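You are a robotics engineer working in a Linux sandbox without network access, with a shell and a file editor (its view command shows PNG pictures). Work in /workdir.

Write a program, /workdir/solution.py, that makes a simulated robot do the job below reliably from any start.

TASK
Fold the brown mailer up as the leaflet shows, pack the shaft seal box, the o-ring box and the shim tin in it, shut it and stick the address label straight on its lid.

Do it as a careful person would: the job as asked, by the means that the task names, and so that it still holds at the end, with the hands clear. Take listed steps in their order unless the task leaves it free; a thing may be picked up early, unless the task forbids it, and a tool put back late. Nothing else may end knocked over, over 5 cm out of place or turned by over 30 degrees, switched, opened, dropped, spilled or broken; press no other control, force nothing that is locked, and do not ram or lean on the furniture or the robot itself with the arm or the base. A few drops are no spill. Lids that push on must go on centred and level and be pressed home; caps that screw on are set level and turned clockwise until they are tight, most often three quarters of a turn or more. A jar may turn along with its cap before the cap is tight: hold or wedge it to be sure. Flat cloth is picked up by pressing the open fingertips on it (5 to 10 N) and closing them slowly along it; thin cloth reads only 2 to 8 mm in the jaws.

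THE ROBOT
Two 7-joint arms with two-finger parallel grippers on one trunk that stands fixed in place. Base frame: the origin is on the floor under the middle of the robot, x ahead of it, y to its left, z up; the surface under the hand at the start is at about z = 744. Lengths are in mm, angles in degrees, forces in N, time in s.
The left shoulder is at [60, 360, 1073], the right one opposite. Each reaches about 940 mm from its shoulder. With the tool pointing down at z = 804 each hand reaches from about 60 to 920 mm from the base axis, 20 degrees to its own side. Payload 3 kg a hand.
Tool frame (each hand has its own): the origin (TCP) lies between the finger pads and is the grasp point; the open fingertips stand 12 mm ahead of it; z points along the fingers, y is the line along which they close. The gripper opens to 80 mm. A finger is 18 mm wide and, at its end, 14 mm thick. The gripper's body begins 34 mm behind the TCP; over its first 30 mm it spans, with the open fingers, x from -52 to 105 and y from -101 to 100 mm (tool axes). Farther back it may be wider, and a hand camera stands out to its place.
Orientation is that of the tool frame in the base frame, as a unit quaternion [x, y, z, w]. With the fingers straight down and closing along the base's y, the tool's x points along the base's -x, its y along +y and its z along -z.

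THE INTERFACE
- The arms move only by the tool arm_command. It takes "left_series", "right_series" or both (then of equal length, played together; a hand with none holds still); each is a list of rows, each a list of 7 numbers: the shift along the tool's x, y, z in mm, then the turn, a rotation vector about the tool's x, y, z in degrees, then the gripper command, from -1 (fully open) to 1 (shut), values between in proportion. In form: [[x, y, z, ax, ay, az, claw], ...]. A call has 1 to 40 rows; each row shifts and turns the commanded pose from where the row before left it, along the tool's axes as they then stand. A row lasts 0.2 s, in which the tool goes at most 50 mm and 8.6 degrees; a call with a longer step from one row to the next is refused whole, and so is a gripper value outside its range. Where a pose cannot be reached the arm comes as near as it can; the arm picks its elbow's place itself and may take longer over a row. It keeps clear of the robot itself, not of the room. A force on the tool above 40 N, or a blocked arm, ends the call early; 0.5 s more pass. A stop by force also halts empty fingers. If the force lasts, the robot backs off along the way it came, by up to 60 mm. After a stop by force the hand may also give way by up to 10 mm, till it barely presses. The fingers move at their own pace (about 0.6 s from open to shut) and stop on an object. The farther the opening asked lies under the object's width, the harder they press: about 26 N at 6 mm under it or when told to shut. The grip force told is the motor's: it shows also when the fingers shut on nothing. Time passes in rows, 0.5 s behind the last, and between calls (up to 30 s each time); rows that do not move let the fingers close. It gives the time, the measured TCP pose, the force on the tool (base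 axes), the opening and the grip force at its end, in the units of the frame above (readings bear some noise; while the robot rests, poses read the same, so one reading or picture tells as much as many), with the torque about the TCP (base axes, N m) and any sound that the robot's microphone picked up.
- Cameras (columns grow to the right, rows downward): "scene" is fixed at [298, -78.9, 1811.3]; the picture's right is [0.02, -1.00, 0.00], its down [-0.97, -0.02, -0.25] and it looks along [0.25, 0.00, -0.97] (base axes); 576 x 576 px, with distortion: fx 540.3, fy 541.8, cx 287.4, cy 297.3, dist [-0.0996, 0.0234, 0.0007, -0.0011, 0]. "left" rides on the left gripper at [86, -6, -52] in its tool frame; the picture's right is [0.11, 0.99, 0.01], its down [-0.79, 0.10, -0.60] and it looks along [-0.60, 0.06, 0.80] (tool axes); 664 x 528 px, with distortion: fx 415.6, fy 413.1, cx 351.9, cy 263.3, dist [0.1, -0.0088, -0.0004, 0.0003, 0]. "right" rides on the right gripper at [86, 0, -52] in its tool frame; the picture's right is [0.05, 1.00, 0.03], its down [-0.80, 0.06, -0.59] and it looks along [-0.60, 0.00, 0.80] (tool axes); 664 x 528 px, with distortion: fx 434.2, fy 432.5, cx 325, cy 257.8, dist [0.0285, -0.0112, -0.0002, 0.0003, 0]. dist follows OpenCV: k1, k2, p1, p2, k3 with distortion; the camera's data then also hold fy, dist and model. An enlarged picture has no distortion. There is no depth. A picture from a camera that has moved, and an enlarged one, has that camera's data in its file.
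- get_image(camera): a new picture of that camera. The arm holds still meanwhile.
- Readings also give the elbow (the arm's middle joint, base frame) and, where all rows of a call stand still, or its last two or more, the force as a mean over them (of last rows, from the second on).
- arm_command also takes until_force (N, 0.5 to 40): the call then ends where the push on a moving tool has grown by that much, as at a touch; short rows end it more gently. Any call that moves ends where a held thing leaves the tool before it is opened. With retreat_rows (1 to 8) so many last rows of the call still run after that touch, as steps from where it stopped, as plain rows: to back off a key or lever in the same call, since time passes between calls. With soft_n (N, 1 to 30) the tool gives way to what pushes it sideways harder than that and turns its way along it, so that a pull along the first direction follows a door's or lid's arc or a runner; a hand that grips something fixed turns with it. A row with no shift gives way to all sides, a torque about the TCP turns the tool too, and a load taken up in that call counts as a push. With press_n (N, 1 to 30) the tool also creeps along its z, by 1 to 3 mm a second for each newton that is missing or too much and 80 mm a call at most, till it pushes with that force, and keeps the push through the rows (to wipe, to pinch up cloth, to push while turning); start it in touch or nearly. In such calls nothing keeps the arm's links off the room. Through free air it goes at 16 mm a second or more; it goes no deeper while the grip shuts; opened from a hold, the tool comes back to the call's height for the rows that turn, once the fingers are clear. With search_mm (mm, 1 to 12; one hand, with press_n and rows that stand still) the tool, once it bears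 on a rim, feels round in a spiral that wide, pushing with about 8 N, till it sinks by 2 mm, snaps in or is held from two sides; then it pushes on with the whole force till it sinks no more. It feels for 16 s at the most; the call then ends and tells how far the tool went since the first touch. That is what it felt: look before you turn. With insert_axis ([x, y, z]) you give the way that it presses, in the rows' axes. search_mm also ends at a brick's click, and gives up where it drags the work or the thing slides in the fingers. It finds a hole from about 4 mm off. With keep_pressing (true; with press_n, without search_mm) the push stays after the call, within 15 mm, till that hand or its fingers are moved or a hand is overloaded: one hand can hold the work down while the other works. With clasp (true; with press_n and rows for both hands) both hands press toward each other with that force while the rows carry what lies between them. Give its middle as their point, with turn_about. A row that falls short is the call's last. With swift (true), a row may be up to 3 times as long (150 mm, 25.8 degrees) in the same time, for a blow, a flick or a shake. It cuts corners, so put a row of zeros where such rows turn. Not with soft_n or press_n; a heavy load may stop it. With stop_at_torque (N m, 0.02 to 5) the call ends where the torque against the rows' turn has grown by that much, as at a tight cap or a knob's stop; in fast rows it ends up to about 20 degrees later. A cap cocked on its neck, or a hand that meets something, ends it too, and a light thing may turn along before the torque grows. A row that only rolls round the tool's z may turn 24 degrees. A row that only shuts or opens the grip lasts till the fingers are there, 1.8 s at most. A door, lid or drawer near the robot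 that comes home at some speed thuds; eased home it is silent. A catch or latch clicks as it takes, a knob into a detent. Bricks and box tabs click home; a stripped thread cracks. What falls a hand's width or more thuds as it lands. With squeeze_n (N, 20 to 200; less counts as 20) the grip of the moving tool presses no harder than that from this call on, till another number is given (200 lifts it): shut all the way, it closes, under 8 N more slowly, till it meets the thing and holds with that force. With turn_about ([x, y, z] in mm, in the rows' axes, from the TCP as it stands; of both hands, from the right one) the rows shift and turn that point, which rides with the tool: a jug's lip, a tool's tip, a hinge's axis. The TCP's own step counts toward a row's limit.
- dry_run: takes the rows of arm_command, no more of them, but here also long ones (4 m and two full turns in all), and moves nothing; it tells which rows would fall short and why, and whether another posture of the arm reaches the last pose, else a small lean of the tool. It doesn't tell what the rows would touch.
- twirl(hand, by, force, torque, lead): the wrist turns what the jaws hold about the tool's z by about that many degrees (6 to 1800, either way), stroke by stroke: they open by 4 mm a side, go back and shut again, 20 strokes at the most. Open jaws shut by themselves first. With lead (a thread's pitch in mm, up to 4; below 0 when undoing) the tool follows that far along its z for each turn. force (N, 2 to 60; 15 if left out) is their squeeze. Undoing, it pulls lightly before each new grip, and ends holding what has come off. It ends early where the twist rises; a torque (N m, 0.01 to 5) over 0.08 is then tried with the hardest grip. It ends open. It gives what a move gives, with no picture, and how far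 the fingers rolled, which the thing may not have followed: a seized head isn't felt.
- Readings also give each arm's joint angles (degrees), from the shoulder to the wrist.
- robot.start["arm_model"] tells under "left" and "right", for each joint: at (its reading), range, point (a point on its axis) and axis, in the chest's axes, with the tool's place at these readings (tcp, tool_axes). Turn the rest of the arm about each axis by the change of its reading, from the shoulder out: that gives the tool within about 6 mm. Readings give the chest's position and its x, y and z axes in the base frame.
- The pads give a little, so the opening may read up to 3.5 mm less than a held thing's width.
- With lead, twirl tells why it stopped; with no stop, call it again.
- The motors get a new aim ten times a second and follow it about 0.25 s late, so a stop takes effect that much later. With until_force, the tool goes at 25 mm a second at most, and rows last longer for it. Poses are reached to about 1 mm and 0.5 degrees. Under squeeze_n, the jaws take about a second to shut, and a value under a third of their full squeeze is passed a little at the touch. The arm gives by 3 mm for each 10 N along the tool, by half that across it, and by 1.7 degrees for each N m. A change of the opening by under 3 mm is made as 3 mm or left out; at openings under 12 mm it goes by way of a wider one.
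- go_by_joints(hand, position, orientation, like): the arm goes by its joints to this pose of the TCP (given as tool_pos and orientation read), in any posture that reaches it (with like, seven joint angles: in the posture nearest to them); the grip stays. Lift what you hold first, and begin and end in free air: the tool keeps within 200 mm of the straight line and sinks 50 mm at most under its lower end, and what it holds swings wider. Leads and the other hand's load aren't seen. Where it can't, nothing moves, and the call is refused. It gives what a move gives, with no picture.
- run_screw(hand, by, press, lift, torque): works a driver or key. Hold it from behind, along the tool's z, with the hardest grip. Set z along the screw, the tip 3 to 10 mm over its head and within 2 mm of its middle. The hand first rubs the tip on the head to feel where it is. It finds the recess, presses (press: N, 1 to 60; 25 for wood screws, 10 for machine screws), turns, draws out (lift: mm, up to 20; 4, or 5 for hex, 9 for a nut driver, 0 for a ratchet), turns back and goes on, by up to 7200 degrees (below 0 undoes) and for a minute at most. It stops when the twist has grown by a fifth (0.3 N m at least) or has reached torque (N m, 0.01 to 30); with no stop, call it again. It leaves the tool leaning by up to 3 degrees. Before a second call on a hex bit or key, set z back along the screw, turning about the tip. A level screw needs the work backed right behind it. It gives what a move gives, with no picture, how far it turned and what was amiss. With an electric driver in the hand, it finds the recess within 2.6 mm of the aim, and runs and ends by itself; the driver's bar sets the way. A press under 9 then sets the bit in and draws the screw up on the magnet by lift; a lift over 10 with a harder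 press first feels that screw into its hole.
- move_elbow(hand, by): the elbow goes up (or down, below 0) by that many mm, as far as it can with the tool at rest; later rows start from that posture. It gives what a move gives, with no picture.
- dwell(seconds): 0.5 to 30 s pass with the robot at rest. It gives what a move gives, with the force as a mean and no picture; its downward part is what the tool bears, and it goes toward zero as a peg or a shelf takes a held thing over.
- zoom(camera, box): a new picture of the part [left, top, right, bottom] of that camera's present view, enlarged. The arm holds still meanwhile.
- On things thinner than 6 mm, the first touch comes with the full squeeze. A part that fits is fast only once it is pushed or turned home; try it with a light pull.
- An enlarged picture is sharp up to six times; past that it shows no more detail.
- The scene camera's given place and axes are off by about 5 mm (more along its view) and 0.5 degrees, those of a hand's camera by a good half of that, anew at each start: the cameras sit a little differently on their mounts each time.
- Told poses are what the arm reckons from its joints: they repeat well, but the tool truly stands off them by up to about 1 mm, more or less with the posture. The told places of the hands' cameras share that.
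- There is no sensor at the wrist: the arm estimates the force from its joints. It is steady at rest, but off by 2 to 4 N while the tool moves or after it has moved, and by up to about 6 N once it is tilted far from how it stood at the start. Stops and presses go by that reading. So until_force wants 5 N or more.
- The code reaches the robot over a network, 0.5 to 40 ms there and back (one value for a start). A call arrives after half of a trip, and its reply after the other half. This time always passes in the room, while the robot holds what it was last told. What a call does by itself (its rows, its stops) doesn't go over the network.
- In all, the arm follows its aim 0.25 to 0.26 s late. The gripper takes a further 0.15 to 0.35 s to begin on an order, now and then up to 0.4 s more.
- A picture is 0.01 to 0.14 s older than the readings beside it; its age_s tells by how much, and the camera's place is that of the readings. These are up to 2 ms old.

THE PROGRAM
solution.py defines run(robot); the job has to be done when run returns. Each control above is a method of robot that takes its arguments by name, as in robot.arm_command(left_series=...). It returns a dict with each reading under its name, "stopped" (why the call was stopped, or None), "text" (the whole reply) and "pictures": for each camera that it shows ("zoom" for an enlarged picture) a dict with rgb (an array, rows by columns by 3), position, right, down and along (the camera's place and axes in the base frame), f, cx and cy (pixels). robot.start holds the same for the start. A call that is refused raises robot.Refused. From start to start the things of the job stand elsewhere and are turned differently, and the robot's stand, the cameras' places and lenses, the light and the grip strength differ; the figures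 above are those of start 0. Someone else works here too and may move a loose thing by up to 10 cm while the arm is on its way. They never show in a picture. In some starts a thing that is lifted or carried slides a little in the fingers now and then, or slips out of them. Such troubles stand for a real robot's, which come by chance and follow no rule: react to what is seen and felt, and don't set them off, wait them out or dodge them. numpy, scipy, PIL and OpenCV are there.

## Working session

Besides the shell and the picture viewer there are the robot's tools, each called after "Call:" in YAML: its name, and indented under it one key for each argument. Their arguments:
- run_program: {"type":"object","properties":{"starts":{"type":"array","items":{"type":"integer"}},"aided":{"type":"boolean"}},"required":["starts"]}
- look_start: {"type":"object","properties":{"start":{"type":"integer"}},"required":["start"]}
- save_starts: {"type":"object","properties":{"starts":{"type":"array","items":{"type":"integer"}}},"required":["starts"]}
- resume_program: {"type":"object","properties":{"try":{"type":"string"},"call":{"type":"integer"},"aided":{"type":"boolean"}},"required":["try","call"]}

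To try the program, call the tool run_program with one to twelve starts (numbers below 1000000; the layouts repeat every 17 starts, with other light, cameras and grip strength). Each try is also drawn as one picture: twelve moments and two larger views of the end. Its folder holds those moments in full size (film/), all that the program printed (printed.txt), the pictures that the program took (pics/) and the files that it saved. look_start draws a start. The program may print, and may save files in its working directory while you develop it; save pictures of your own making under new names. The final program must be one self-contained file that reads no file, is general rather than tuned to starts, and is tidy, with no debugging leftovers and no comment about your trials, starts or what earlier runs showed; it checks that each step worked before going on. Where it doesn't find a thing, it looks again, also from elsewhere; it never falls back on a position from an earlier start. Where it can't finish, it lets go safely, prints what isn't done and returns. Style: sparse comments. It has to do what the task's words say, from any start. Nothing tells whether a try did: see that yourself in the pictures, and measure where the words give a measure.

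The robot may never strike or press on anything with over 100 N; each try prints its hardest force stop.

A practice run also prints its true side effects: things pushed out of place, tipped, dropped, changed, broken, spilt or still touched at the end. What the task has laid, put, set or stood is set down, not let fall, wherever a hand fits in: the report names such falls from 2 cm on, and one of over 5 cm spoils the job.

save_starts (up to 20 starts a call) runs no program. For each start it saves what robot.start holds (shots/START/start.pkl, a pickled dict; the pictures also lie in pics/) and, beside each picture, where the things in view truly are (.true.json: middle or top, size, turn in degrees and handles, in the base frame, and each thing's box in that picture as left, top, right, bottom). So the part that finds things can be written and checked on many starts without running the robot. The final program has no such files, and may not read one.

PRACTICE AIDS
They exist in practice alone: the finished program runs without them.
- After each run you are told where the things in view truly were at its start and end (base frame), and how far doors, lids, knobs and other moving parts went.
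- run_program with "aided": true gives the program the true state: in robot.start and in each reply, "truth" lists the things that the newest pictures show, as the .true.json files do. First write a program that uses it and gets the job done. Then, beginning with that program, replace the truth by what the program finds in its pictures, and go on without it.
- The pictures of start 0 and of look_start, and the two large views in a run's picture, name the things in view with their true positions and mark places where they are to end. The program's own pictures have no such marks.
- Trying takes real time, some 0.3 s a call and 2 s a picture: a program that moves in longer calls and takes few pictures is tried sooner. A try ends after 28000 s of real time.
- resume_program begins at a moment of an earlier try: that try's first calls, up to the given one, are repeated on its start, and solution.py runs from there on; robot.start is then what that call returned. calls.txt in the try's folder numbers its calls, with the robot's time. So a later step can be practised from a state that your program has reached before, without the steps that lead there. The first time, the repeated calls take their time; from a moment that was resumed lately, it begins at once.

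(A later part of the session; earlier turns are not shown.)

```bash
cd /workdir && cat src/e_bench.py
```

```text
# ---------------------------------------------------------------- the bench

class Thing:
    """A part or the label: its size and, once it is found, the pose of the middle of its underside."""

    def __init__(self, name, colour, size, spread, period):
        self.name, self.colour, self.spread, self.period = name, colour, spread, period
        self.size = self.usual = np.array(size, float)
        self.T = None

    def outline(self, size, T):
        length, width, height = size
        if self.period:
            return [(block(length, width, 0, height), T)]
        return [(disc(0.87 * width, -0.2, 0), up(T, height))]

    def body(self):
        length, width, height = self.size
        return [(block(length, width, 0, height, 20) if self.period else disc(width, 0, height), self.T)]

    def find(self, views, around, span, behind=(), lift=0.3):
        """Looks for it within `span` of a point of the surface that it lies on; the first view leads."""
        top = self.size[2] * Z
        yaws = np.arange(0, self.period or 1, 10)
        best = 0.5
        for score, guess in search(views[0], self.colour, self.outline(self.size, pose(-top)), around + top,
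                                   span, yaws, 2, 8 if self.period else 4, 5):
            x, share, count = fit(views, self.colour, lambda x: self.outline(x[4:], level(*x[:4])),
                                  np.r_[guess[:3] - top, guess[3], self.usual], np.r_[9, 9, lift, 15, self.spread],
                                  (8, 5, 3, 2), behind)
            if score > 0.1 and count > 25 and share > best and (np.abs(x[4:] - self.usual) < 10).all():
                best, self.T, self.size = share, level(*x[:4]), x[4:]
            if best > 0.75:
                break
        return best > 0.5


class Bench:
    """What is known of the work place, and the ways to look at it and to get about in it."""

    MIDDLE, SPAN = np.array([580.0, 50, 0]), (420, 650)

    def __init__(self, robot):
        self.robot, self.arms = robot, Arms(robot)
        self.mounts = {camera: np.zeros(6) for camera in ("scene", *HANDS)}
        self.white = {}
        self.scene = View("scene", robot.start["pictures"]["scene"], np.zeros(6), np.zeros((0, 4)))
        self.z, self.M, self.table = 744.0, None, None
        self.folds = {name: 0.0 for name in list(PANELS)[1:]}
        self.parts = [Thing("o-ring box", greenness, (69, 45, 17), (4, 3, 0.7), 180),
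                      Thing("shaft seal box", purpleness, (51, 51, 18), (3, 3, 0.7), 90),
                      Thing("shim tin", tinness, (47, 47, 17), (3, 3, 0.7), 0)]
        self.loose = list(self.parts)
        self.label = Thing("address label", paleness, (60, 85, 0.2), (0.7, 0.7, 0.001), 180)

    def mailer(self):
        return [] if self.M is None else mailer_body(self.M, self.folds)

    def part_bodies(self, but=None):
        return [slab for part in self.loose if part.T is not None and part is not but for slab in part.body()]

    def screens(self):
        return self.mailer() + [self.arms.fixtures["leaflet"]]

    def depth(self, points):
        return apply(inv(self.table), points)[..., 0]

    # Looking

    def view(self, camera, around=None, radius=290):
        if camera == "scene" and around is not None:
            uv = self.scene.project(around + radius * np.vstack([np.eye(3), -X, -Y]) * [1, 1, 0.7])
            side = min(np.ptp(uv, axis=0).max() + 10, self.scene.size.min())
            corner = np.clip((uv.min(0) + uv.max(0) - side) / 2, 0, self.scene.size - side).astype(int)
            box = np.r_[corner, corner + int(side)].tolist()
            picture = self.robot.zoom(camera=camera, box=box)["pictures"]["zoom"]
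        else:
            picture = self.robot.get_image(camera=camera)["pictures"][camera]
        view = View(camera, picture, self.mounts[camera], np.vstack([self.arms.balls(h)[0] for h in HANDS]))
        if camera in self.white:
            view.rgb /= self.white[camera]
        else:
            self.balance(view)
        return view

    def balance(self, view):
        bare = np.array([(x, y, self.z) for x in range(440, 740, 12) for y in range(-250, 600, 12)])
        colour = view.usual_colour(bare[~view.covered(self.mailer(), bare, True)])
        self.white[view.camera] = self.white.get(view.camera, 1) * colour
        view.rgb /= colour

    def overview(self):
        for h in HANDS:
            s = OUTWARD[h]
            self.travel(h, hand((480, 480 * s, 1070), (-0.8, 0.6 * s)))
        self.arms.move({h: [hand((200, 760 * s, 1070), (-0.34, 0.94 * s))] for h, s in OUTWARD.items()})
        view = self.view("scene")
        self.arms.move({h: [hand((480, 480 * s, 1070), (-0.5, 0.87 * s))] for h, s in OUTWARD.items()})
        return view

    def search_mailer(self, view):
        (score, x), = search(view, brownness, mailer_body(pose(), self.folds), self.MIDDLE + (self.z + 1.5) * Z,
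                             np.add(self.SPAN, 100), np.arange(-180, 180, 4), 5, 20)
        return level(*x) if score > 0.35 else None

    def fit_mailer(self, views, M, folds):
        names = list(self.folds)

        def build(x):
            return mailer_body(level(x[0], x[1], self.z + 1.5, x[2]), dict(zip(names, x[3:])))

        spread = [3 if abs(folds[name]) > 3 else 0.6 for name in names]
        x, share, count = fit(views, brownness, build, [*M[:2, 3], yaw_of(M), *folds.values()], [20, 20, 10, *spread],
                              behind=[*self.part_bodies(), *self.arms.fixtures.values()])
        return share * min(1, count / 80), level(x[0], x[1], self.z + 1.5, x[2]), dict(zip(names, x[3:]))

    def explain(self, views, M, doubtful):
        """Fits the mailer as it should be, and again if other angles of the doubtful folds look likelier."""
        first = share, M, folds = self.fit_mailer(views, M, self.folds)
        for name, (low, high) in doubtful.items():
            angle = scan(views, M, folds, name, np.r_[folds[name], np.arange(low, high, 4)])
            if abs(angle - folds[name]) > 5:
                folds = {**folds, name: angle}
        second = first if folds is first[2] else self.fit_mailer(views, M, folds)
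        return second if second[0] > share - 0.015 else first

    def look(self, doubtful=()):
        """Brings the mailer's pose and folds up to date; `doubtful` gives ranges for folds that may be far off."""
        views = [self.view(camera, apply(self.M, (0, 60, 0))) for camera in self.mounts]
        fits = [self.explain(views, self.M, dict(doubtful))]
        if fits[0][0] < 0.75:
            views.append(self.view("scene"))
            loose = {name: (angle - 40, angle + 41) for name, angle in self.folds.items() if abs(angle) > 3}
            for start in (fits[0][1], self.search_mailer(views[-1])):
                if start is not None:
                    fits.append(self.explain(views, start, {**loose, **dict(doubtful)}))
        share, M, folds = max(fits, key=lambda found: found[0])
        if share < 0.45:
            raise Trouble("the mailer is not seen as expected")
        self.M = M
        self.folds.update(folds)

    def gaze(self, point, camera, lean, distance):
        """A hand pose from which its camera looks at the point."""
        return hand(point, camera, lean * unit(camera), (86 - 0.5 * distance, 0, 0.866 * distance - 52))

    def ready(self, h):
        centre = self.MIDDLE + self.z * Z if self.M is None else apply(self.M, (0, 40, 30))
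        return self.gaze(centre, (-0.2, OUTWARD[h]), 22, 500)

    def stand_back(self):
        for h in HANDS:
            self.travel(h, self.ready(h), 80)

    def survey(self):
        wide = self.overview()
        self.M = self.search_mailer(wide)
        for h in HANDS:
            if self.M is None:
                self.travel(h, self.gaze(self.MIDDLE + self.z * Z, (0, OUTWARD[h]), -10, 560))
                self.M = self.search_mailer(self.view(h))
                self.travel(h, self.ready(h))
        if self.M is None:
            raise Trouble("the blank is not found")
        self.balance(wide)
        self.calibrate(wide)
        self.table, free = find_table(wide, self.z)
        self.arms.fixtures["leaflet"] = (block(330, 1600, -20, 0, 200),
                                         self.table @ pose(free * X, rot(Y, -54)) @ pose(165 * X))
        self.bare = wide
        for part in self.parts:
            if not part.find([wide], self.MIDDLE + self.z * Z, self.SPAN, self.screens()):
                self.hunt(part, 0)
        if not self.label.find([wide], self.MIDDLE + (self.z + 75) * Z, self.SPAN, self.screens()):
            self.hunt(self.label, 75)
        ends = [wide.plan(self.label.T, np.arange(-40, 41, 5), way * np.arange(55, 90, 5))[0] for way in (1, -1)]
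        if np.median(ends[0]) > np.median(ends[1]):
            self.label.T = self.label.T @ level(0, 0, 0, 180)
        self.note_feeder()
        self.first_places = [part.T for part in self.parts]

    def note_feeder(self):
        self.arms.fixtures["feeder"] = (block(122, 122, -75, 2, 50), self.label.T @ pose(39 * Y))
        self.arms.fixtures["label"] = (block(60, 85, -5, 2, 50), self.label.T)

    def calibrate(self, wide):
        """Fits the table's height and each camera's offset on its mount to views of the flat blank."""
        centre = apply(self.M, (0, 60, 0))
        self.stand_back()
        views = [wide] + [self.view(camera, centre) for camera in self.mounts]
        for h, s in OUTWARD.items():
            for camera, lean, distance in (((-1, 0), -20, 380), ((0, s), -10, 280), ((0.9, 0.44 * s), -15, 340)):
                self.arms.go(h, self.gaze(centre, camera, lean, distance), rest=1)
                views.append(self.view(h))
            self.travel(h, self.ready(h))

        def mounts(x):
            return dict(zip(self.mounts, x[4:].reshape(3, 6)))

        x, share, _ = fit(views, brownness, lambda x: mailer_body(level(*x[:4]), {}),
                          np.r_[self.M[:3, 3], yaw_of(self.M), np.zeros(18)],
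                          np.r_[20, 20, 20, 10, np.repeat([6, 0.5, 3, 0.3, 3, 0.3], 3)], (20, 10, 4, 2, 2),
                          mounts=mounts)
        if share < 0.8:
            raise Trouble("the views of the blank do not agree")
        self.M, self.mounts = level(*x[:4]), mounts(x)
        self.z = self.arms.table = x[2] - 1.5

    def hunt(self, thing, height):
        """Looks for a thing all over the table, with one camera after the other."""
        middle = self.MIDDLE + (self.z + height) * Z
        if thing.find([self.overview()], middle, self.SPAN, self.screens()):
            return
        for h, x, y in (("left", -120, 300), ("left", 130, 300), ("left", -50, 0), ("right", -20, -320)):
            self.travel(h, self.gaze(middle + [x, y, 0], (-1, OUTWARD[h]), -20, 400), 80)
            found = thing.find([self.view(h)], middle, self.SPAN, self.screens())
            self.travel(h, self.ready(h))
            if found:
                return
        raise Trouble(f"the {thing.name} is not found")

    # Getting about

    def travel(self, h, goal, gap=None, mm=45):
        """Takes a hand to a pose in free air, round whatever is in the way."""
        arms, start, body = self.arms, self.arms.aim[h], self.mailer() + self.part_bodies()
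        gap = arms.gap[h] if gap is None else gap
        ways = [[goal]]
        for height in (max(start[2, 3], goal[2, 3]), self.z + 170, self.z + 290):
            a, b = (up(T, max(0, height - T[2, 3])) for T in (start, goal))
            ways += [[a, b, goal], [shift(a, -40, 80 * OUTWARD[h]), shift(b, -40, 80 * OUTWARD[h]), goal]]
        ways += [[self.ready(h), goal], [a, self.ready(h), b, goal]]
        ways += [[back(start, 50)] + way for way in ways]
        try:
            arms.go(h, arms.choose(h, ways, max(gap, arms.gap[h]), body), gap=gap, mm=mm)
        except OutOfReach:
            if not arms.relax(h, body):
                raise
            self.travel(h, goal, gap, mm)
        arms.relax(h, body)

    def footprint(self, frames):
        points = np.vstack([apply(T, slab.edge[::7]) for slab, T in mailer_body(pose(), self.folds)])
        return np.array([np.c_[apply(M, points), np.zeros(len(points))] for M in frames])

    def rate(self, places, moments, limit=np.inf):
        """How awkward the moments are with the mailer at each place."""
        outline = self.footprint(places)
        floor = np.array([self.depth(apply(M, PANELS["floor"][3].corners)).min() for M in places])
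        cost = ((25 - clearance(outline, self.arms.fixtures.values())).clip(0) / 4) ** 2 + ((20 - floor).clip(0) / 6) ** 2
        for poses, gaps in moments:
            alive = cost < cost.min() + limit
            cost[alive] += self.arms.strain({h: places[alive] @ T for h, T in poses.items()}, gaps)[0]
            cost[~alive] += limit
        return cost

    def best_place(self, moments, places=None):
        if places is None:
            places = [level(x, y, self.z + 1.5, yaw) for x in range(380, 640, 30) for y in range(-110, 280, 30)
                      for yaw in (-120, -105, -90, -75, -60)] + [self.M]
        places = np.array(places)
        cost = self.rate(places, moments, 25)
        cost += [np.linalg.norm(M[:3, 3] - self.M[:3, 3]) / 100 + (wrap(yaw_of(M) + 90) / 20) ** 2
                 - 2 * np.allclose(M, self.M) for M in places]
        return places[cost.argmin()], cost.min()

    def route(self, goal):
        """Poses along which the mailer slides to the goal, clear of the fixtures and on the table."""
        middle = pose(50 * Y)
        a, b = (self.M @ middle)[:3, 3], (goal @ middle)[:3, 3]
        turn = wrap(yaw_of(goal) - yaw_of(self.M))
        best = (np.inf, None)
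        for bulge in [(x, y, 0) for x in range(-90, 91, 30) for y in range(-60, 151, 30)]:
            length = np.linalg.norm(b - a) + 2 * np.linalg.norm(bulge)
            if 0.03 * length > best[0]:
                continue
            frames = [level(*(a + t * (b - a) + np.sin(np.pi * t) * np.array(bulge)),
                            yaw_of(self.M) + turn * t * t * (3 - 2 * t)) @ inv(middle)
                      for t in np.linspace(0, 1, 4 + int(length / 25 + abs(turn) / 6))]
            room = clearance(self.footprint(frames), self.arms.fixtures.values())
            wanted = np.minimum(min(35, room[-1]), room[0] + 4 * np.arange(len(room)))
            brink = 95 - self.depth([apply(M, 50 * Y) for M in frames]).min()
            cost = max(0, (wanted - room).max()) + max(0, brink) + 0.03 * length
            if cost < best[0]:
                best = (cost, frames)
        return np.array(best[1])

    # Handling the parts

    def grasp(self, part):
        """The easiest grip on a part: its cost, the hand's pose and the opening."""
        turns = {180: (0, 180), 90: (0, 90, 180, 270), 0: range(0, 360, 20)}[part.period]
        options = []
        for turn in turns:
            width = part.size[0 if part.period and turn % 180 else 1]
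            T = part.T @ hand((part.size[2] - 8) * Z, cs(turn))
            awkward = self.arms.strain({"left": T[None]}, {"left": 80})[0][0] - T[:3, 0] @ [-1.5, 1, 0]
            for play in (16, 9):
                room = clearance(hand_balls(T[None], width + play), self.mailer() + self.part_bodies(part))[0]
                options.append((awkward + max(0, 6 - room) ** 2 - play / 4, T, width, min(80, width + play)))
        return min(options, key=lambda option: option[0])

    def pick(self, part):
        """Takes a part with the left hand and gives the hand's pose in the part's frame."""
        arms, h = self.arms, "left"
        self.travel("right", self.ready("right"), 80)
        for _ in range(4):
            _, T, _, gap = self.grasp(part)
            self.travel(h, up(T, 80), 80)
            was = part.T[:3, 3] * [1, 1, 0] + self.z * Z
            if not part.find([self.view(h)], was, (170, 170), self.screens()):
                self.hunt(part, 0)
            elif np.linalg.norm(part.T[:3, 3] - was) < 15:
                break
        _, T, width, gap = self.grasp(part)
        self.travel(h, up(T, 80), gap)
        arms.go(h, up(T, 20))
        arms.go(h, T, mm=7)
        arms.go(h, gap=0, rest=6, squeeze_n=20)
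        if abs(arms.width(h) + 1.5 - width) > 5:
            raise Trouble(f"the {part.name} is not gripped")
        return inv(part.T) @ T

    def bring(self, part, way, **how):
        width = self.arms.width("left")
        self.arms.go("left", way, **how)
        if self.arms.width("left") < width - 6:
            raise Trouble(f"the {part.name} slipped out")

    def set_down(self):
        self.arms.go("left", gap=self.arms.width("left") + 9, rest=3, squeeze_n=200)

    def make_room(self, balls, margin):
        """Moves the parts that lie near the balls to free spots on the left."""
        balls = balls.reshape(1, -1, 4)
        while blocking := [part for part in self.loose if clearance(balls, part.body())[0] < margin]:
            part = min(blocking, key=lambda part: self.grasp(part)[0])
            grip = self.pick(part)
            goal = self.free_spot(part, balls[0], margin)
            way = [part.T @ grip, goal @ grip]
            swept = np.c_[np.linspace(part.T[:3, 3], goal[:3, 3], 20) + 60 * Z, np.full(20, 45)]
            lift = 30 if clearance(swept[None], self.mailer())[0] > 0 else 90
            self.bring(part, [up(T, lift) for T in way] + [up(way[1], 10)], mm=25)
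            self.bring(part, up(way[1], 0.5), mm=4)
            self.set_down()
            part.T = goal
            self.arms.go("left", up(way[1], 70), mm=25)

    def free_spot(self, part, balls, margin):
        spots = np.array([(x, y, self.z) for x in range(320, 800, 20) for y in range(200, 600, 20)])
        spots = spots[self.depth(spots) > 75]
        rings = np.vstack([np.c_[r * np.transpose(cs(np.arange(0, 360, 20))), np.zeros(18)] for r in (35, 70)])
        patch = spots[:, None] + rings
        known = [(Slab([(-60, -60), (60, -60), (60, 60), (-60, 60)], 0, 30, 50), T) for T in self.first_places]
        tint = np.log(self.bare.sample(self.bare.rgb, patch))
        odd = (np.abs(tint[..., 1]) > 0.45) | (tint[..., 2] - tint[..., 0] > 0.15)
        cost = 30 * (odd & ~self.bare.covered(known, patch, True)).sum(1) + 2.0 * (~self.bare.sees(patch)).sum(1)
        around = np.c_[spots + 9 * Z, np.full(len(spots), 45)][:, None]
        room = apart(around, balls[None, balls[:, 2] - balls[:, 3] < self.z + 20 + margin])
        cost += 20 * (margin + 5 - room).clip(0) - np.minimum(room, 140) - 0.3 * spots[:, 1]
        cost += 20 * (32 - clearance(around, self.part_bodies(part) + list(self.arms.fixtures.values()))).clip(0)
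        cost += 0.3 * np.linalg.norm(spots - part.T[:3, 3], axis=1)
        cost += 10 * self.arms.strain({"left": [pose(spot - part.T[:3, 3]) @ self.arms.aim["left"] for spot in spots]},
                                      {"left": 80})[0]
        return pose(spots[cost.argmin()], part.T[:3, :3])

    def clear_for(self, route, moments, margin=20):
        hands = [hand_balls((route[-1] @ T)[None], gaps[h])[0] for poses, gaps in moments for h, T in poses.items()]
        outline = self.footprint(route).reshape(-1, 4) + [0, 0, 0, margin - 15]
        self.make_room(np.vstack([outline, *hands]), 15)


class Crew:
    """Both hands at work on one side of the mailer: 1 for its right, -1 for its left."""

    def __init__(self, bench, side):
        self.bench, self.side = bench, side
        self.hands = HANDS[::-side]
        self.held = None

    def play(self, script):
        for role, way, how in script:
            if role is None:
                self.bench.look()
                continue
            how = dict(how)
            frame = self.held if role == HOLDER and self.held is not None else self.bench.M
            way = None if way is None else frame @ mirrored(way, self.side)
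            if how.pop("free", False):
                self.held = None
            if how.pop("far", False):
                self.bench.travel(self.hands[role], way[0], **how)
            else:
                self.bench.arms.go(self.hands[role], way, **how)

    def take(self, grip, script):
        """Takes the mailer at grip() and carries it to where the script is easiest to play."""
        bench, holder = self.bench, self.hands[HOLDER]
        moments = key_moments([hold(grip(), gap=0)] + script, self.side)
        place, _ = bench.best_place(moments)
        bench.clear_for(bench.route(place), moments)
        self.rest(WORKER)
        self.play([hold(back(grip(), 70), gap=44, far=True), LOOK])
        self.grip, self.front = grip(), bench.folds["front"]
        self.play([hold([back(self.grip, 70), self.grip], mm=25), hold(gap=0, rest=3)])
        if not 1 < bench.arms.width(holder) < 14:
            raise Trouble("the mailer's wall is not gripped")
        self.held = bench.M
        if np.abs(np.concatenate(step(bench.M, place))).max() > 5:
            tools = bench.route(place) @ mirrored(self.grip, self.side)
            bench.arms.go(holder, [*up(tools, 3), tools[-1]], mm=12, deg=3)
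            self.held = bench.M = place
            self.rest(WORKER)
        bench.look()

    def leave(self, grip):
        self.play([hold(grip), hold(gap=40, rest=3), hold(back(grip, 65), mm=20, free=True)])

    def rest(self, role):
        self.bench.travel(self.hands[role], self.bench.ready(self.hands[role]), 80)

    def check(self, expected):
        """Stands back and measures the folds; `expected` gives each one's usual angle and possible range."""
        for role in (WORKER, HOLDER)[:1 if self.held is not None else 2]:
            self.rest(role)
        self.bench.folds.update({name: angles[0] for name, angles in expected.items()})
        self.bench.look({name: angles[1:] for name, angles in expected.items()})
```

```bash
cd /workdir && cat src/f_job.py
```

```text
# ---------------------------------------------------------------- the job

def require(condition, failure):
    if not condition:
        raise Trouble(failure)


def slide(bench, route):
    """Slides the flat blank, caged between two fingertips, as far along the route as one cage reaches."""
    arms, options = bench.arms, []
    cameras = [cs(angle) for angle in range(0, 360, 30)]

    def worth(cost):
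        count = np.argmax(np.r_[cost, np.inf] > max(16, min(cost[0] + 4, 25)))
        return count - 0.1 * cost[:max(count, 1)].mean(), count

    for cage in CAGES:
        tips = {}
        for h, corner in zip(HANDS, cage):
            tips[h] = corner, max(cameras, key=lambda camera: worth(
                arms.strain({h: route @ cage_tip(corner, camera, 2)}, {h: 0})[0]
                + 3 - 3 * OUTWARD[h] * route[:, 1, :2] @ camera))
        tools = {h: route @ cage_tip(*tips[h], 2) for h in HANDS}
        cost = arms.strain(tools, dict.fromkeys(HANDS, 0))[0]
        cost += 60 * (0.6 - unit((tools["left"] - tools["right"])[:, :3, 3])[:, 1]).clip(0)
        options.append((worth(cost), tips))
    (_, count), tips = max(options, key=lambda option: option[0])
    require(count > 1, "there is no way to slide the blank")

    def at(frames, play, height):
        return {h: up(np.reshape(frames, (-1, 4, 4)) @ cage_tip(*tips[h], play), height) for h in HANDS}

    bench.make_room(np.vstack([hand_balls(T, 0) for T in at(route[:count], 7, 0).values()]), 12)
    bench.stand_back()
    for h, T in at(route[0], 7, 90).items():
        bench.travel(h, T[0], 0)
    bench.look()
    if np.abs(np.concatenate(step(bench.M, route[0]))).max() > 6:
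        return
    arms.move(at(bench.M, 7, 12), mm=30)
    arms.move(at(bench.M, 7, 1.2), mm=3, rest=1)
    arms.move(at([bench.M, *route[1:count]], 2, 1.2), mm=5, deg=2)
    bench.M = route[count - 1]
    arms.move(at(bench.M, 6, 2), mm=3)
    arms.move(at(bench.M, 6, 110), mm=30)
    bench.look()


def raise_front_wall(bench):
    script = front_script(128)
    plans = []
    for side in (1, -1):
        lip = pose((55 * side, -121.5, 0))
        places = [bench.table @ level(-25, y, 1.5, yaw) @ inv(lip) for y in range(-300, 400, 20)
                  for yaw in (-100, -90, -80)]
        moments = key_moments(script, side)
        plans.append((*bench.best_place(moments, [M for M in places if M[1, 3] > -130]), side, lip, moments))
    goal, _, side, lip, moments = min(plans, key=lambda plan: plan[1])
    for _ in range(6):
        offset, turn = step(bench.M, goal)
        if np.linalg.norm(offset) < 15 and abs(turn[2]) < 5 and -35 < bench.depth((bench.M @ lip)[:3, 3]) < -18:
            break
        route = bench.route(goal)
        bench.clear_for(route, moments, 40)
        slide(bench, route)
    else:
        raise Trouble("the blank does not come to the table's edge")
    crew = Crew(bench, side)
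    bench.stand_back()
    crew.play(script)
    crew.check({"front": (75, 0, 110)})
    require(bench.folds["front"] > 60, "the front wall does not stand")


def front_holder(bench, script):
    """The crew for which a script, played with the front wall in the holder's grip, is easier."""
    costs = {side: bench.best_place(key_moments(script, side))[1] for side in (1, -1)}
    return Crew(bench, min(costs, key=costs.get))


def raise_back_wall(bench):
    folds = bench.folds
    plan = back_lift_script(folds["front"]) + back_over_script(42, 166)
    crew = front_holder(bench, plan)
    if folds["back"] < 25:
        crew.take(lambda: front_grip(folds["front"]), plan)
        crew.play(back_lift_script(crew.front))
        crew.check({"back": (42, 0, 90)})
        require(folds["back"] > 25, "the back wall did not come up")
    crew.play(back_over_script(min(folds["back"], 80), 166 if folds["back"] < 65 else 170))
    folds.update({("back ear", side): -16 for side in (1, -1)})
    crew.check({"back": (94, 20, 125), "lid": (4, -15, 50), "front": (folds["front"], 40, 110)})
    require(85 < folds["back"] < 108, "the back wall does not stand")


def fold_side(bench, side):
    folds, crew = bench.folds, Crew(bench, side)
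    second = folds["side", -side] > 80
    foot = -94 if second else -226
    front = 90 if second else 87
    plan = ear_script(-1, 88) + ear_script(1, 88) + side_script(front, foot) + roll_script(48)
    crew.take(lambda: front_grip(folds["front"]), plan)
    crew.play([hold(arc(front_grip, crew.front, front) + [up(front_grip(front), -4)], mm=5, rest=1)])
    folds["front"] = front
    if second and folds["lid"] > -6:
        crew.play(lid_back_script(folds["lid"]))
        folds["lid"] = -12
    for end, name, wall in ((-1, "front ear", min(front, 89)), (1, "back ear", min(folds["back"], 90))):
        if folds[name, side] < 65:
            crew.play(ear_script(end, wall))
    crew.check({"back": (84, 66, 100), "lid": (folds["lid"], -35, 25),
                ("front ear", side): (84, 0, 130), ("back ear", side): (84, 0, 130)})
    require(min(folds["front ear", side], folds["back ear", side]) > 65, "an ear is not folded in")
    if folds["side", side] < 28:
        crew.play(side_script(front, foot))
        crew.check({("side", side): (48, 0, 95)})
        require(folds["side", side] > 28, "the side wall did not come up")
    bench.arms.heard = ""
    crew.play(roll_script(folds["side", side]))
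    for _ in range(3):
        crew.play(LOCK_SCRIPT)
        if "click" in bench.arms.heard:
            break
    crew.play(UNLOCK_SCRIPT)
    folds.update({(name, side): 90 for name in ("front ear", "back ear", "rim")}, front=90)
    crew.leave(front_grip(90))
    crew.check({"back": (88, 75, 100), ("side", side): (90, 30, 95), ("liner", side): (90, -50, 95)})
    require(folds["side", side] > 82 and folds["liner", side] > 70, "the side wall is not locked")


def crease_tuck(bench):
    folds = bench.folds
    plan = tuck_script(folds["lid"], folds["tuck"], 142)
    crew = front_holder(bench, [hold(SIDE_GRIP)] + plan)
    crew.take(lambda: SIDE_GRIP, plan)
    crew.play([hold(up(SIDE_GRIP, -4))] + tuck_script(folds["lid"] + folds["back"] - 88, folds["tuck"], 142 if folds["tuck"] < 40 else 150))
    crew.leave(SIDE_GRIP)
    crew.check({"lid": (-72, -105, 10), "tuck": (78, 0, 125)})
    require(folds["tuck"] > 65 and folds["lid"] < -50, "the tuck flap is not creased")


def crease_wing(bench, side):
    folds, crew = bench.folds, Crew(bench, side)
    crew.take(lambda: SIDE_GRIP, wing_script(folds["lid"], 160))
    crew.play([hold(up(SIDE_GRIP, -4))] + wing_script(folds["lid"] + folds["back"] - 88, 160 if folds["wing", side] < 40 else 165))
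    crew.leave(SIDE_GRIP)
    crew.check({"lid": (folds["lid"], -105, -40), ("wing", side): (88, 0, 125)})
    require(folds["wing", side] > 80, "a wing of the lid is not creased")


def pack(bench, part):
    rings, seal, tin = bench.parts
    slots = {rings: (31, 6, 0), seal: (-27, 56.5 - seal.size[:2].mean() / 2, 4),
             tin: (-27, 55.5 - seal.size[:2].mean() - tin.size[1] / 2, 4)}
    x, y, play = slots[part]
    grip = bench.pick(part)
    start = part.T @ grip
    over = hand((x, y - play, 95))
    height = bench.z + 125
    bench.bring(part, up(start, 30), mm=25)
    aside = bench.M @ hand((-150, -60, 110))
    bench.bring(part, [up(start, height - start[2, 3]), aside, bench.M @ over], mm=35)
    bench.look()
    bench.bring(part, bench.M @ np.array([over, hand((x, y - play, 36))]), mm=20)
    bench.bring(part, bench.M @ np.array([hand((x, y - play, 21.5)), hand((x, y, 21.5))]), mm=5, rest=1)
    bench.set_down()
    bench.arms.go("left", bench.M @ np.array([hand((x, y, 80)), hand((x, 0, 130))]), mm=25)
    bench.arms.go("left", bench.gaze(bench.M[:3, 3], -bench.M[:2, 1], -22, 260), gap=80)
    require(part.find([bench.view("left")], apply(bench.M, 1.5 * Z), (130, 130), bench.mailer(), 3),
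            f"the {part.name} is not seen in the mailer")
    require((np.abs(apply(inv(bench.M), part.T[:3, 3])[:2]) < (70, 45)).all(), f"the {part.name} is not in the mailer")
    bench.loose.remove(part)


def shut_lid(bench):
    folds, crew = bench.folds, Crew(bench, 1)
    crew.take(lambda: SIDE_GRIP, shut_script(folds["lid"]) + label_script(label_swivel(bench)))
    crew.play([hold(up(SIDE_GRIP, -4))] + shut_script(folds["lid"] + folds["back"] - 88))
    folds.update({"back": 90, "tuck": 90, ("wing", 1): 90, ("wing", -1): 90})
    crew.check({"lid": (90, -30, 92)})
    require(folds["lid"] + folds["back"] > 177, "the lid is not shut")


def label_swivel(bench):
    """How far the hand turns about its closing line to reach the feeder."""
    swivels = np.arange(0, 56, 5)
    chain, cost = bench.arms.chain["right"], swivels / 20
    for y, z, away in ((-28, 7, 0), (-28, 7, 50), (0, 100, 0)):
        q, miss = chain.solve([bench.label.T @ back(label_hand(0, y, z, swivel), away) for swivel in swivels])
        room = clearance(chain.balls(q, 46), [bench.arms.fixtures["stand"]])
        cost += (15 - chain.slack(q)).clip(0) + miss + (15 - room).clip(0)
    return swivels[cost.argmin()]


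def stick_label(bench):
    arms, label, h = bench.arms, bench.label, "right"
    bench.stand_back()
    before, views = label.T, []
    for camera in ((0, -1), (-1, -0.3)):
        bench.travel(h, bench.gaze(before[:3, 3], camera, 0, 230), 80)
        views.append(bench.view(h))
    require(label.find(views, before[:3, 3], (170, 170), lift=3), "the label is not on its feeder")
    if label.T[:3, 0] @ before[:3, 0] < 0:
        label.T = label.T @ level(0, 0, 0, 180)
    bench.note_feeder()
    swivel = label_swivel(bench)

    def at(y, z):
        return label.T @ label_hand(0, y, z, swivel)

    bench.travel(h, up(back(at(-28, 7), 50), 10), 46)
    del arms.fixtures["label"]
    feeder = arms.fixtures.pop("feeder")
    arms.go(h, [back(at(-28, 7), 40), at(-28, 7)], mm=12)
    for gap, y, z in ((12, -28, 7), (12, -23, 14), (0, -23, 14)):
        arms.go(h, at(y, z), gap=gap, mm=4, rest=3)
    arms.go(h, at(-3, 64), mm=5, rest=1)
    arms.go(h, at(0, 110), mm=25)
    arms.fixtures["feeder"] = feeder
    Crew(bench, 1).play(label_script(swivel))
    bench.stand_back()
    bench.look()
    top = apply(bench.M, (20, 0, 64.5))
    bench.travel(h, bench.gaze(top, (0, -1), -15, 240), 80)
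    require(label.find([bench.view(h), bench.view("left")], top, (120, 120), lift=1), "the label is not on the lid")


def let_go(bench):
    arms = bench.arms
    for h in HANDS:
        if arms.gap[h] == 0 and arms.width(h) > 1:
            arms.go(h, gap=arms.width(h) + 20, rest=3, squeeze_n=200)
    bench.stand_back()


def plan(bench):
    return [("find the things", Bench.survey),
            ("raise the front wall", raise_front_wall),
            ("raise the back wall", raise_back_wall),
            ("fold and lock the right side", fold_side, 1),
            ("fold and lock the left side", fold_side, -1),
            ("crease the tuck flap", crease_tuck),
            ("crease the left wing", crease_wing, -1),
            ("crease the right wing", crease_wing, 1),
            *[(f"pack the {part.name}", pack, part) for part in bench.parts],
            ("shut the lid", shut_lid),
            ("stick the label on", stick_label)]


def persist(bench, name, action, *details):
    """Tries a step until it works, or the same thing has gone wrong three times."""
    troubles = []
    while len(troubles) < 9 and all(troubles.count(trouble) < 3 for trouble in troubles):
        try:
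            if troubles:
                let_go(bench)
                if bench.table is not None:
                    bench.look()
            return action(bench, *details)
        except Trouble as trouble:
            print(f"Trying to {name}: {trouble}")
            troubles.append(str(trouble))
    raise Stuck


def run(robot):
    bench = Bench(robot)
    steps = plan(bench)
    try:
        while steps:
            persist(bench, *steps[0])
            steps.pop(0)
    except Stuck:
        print("Not done:", "; ".join(name for name, *_ in steps))
    let_go(bench)
```

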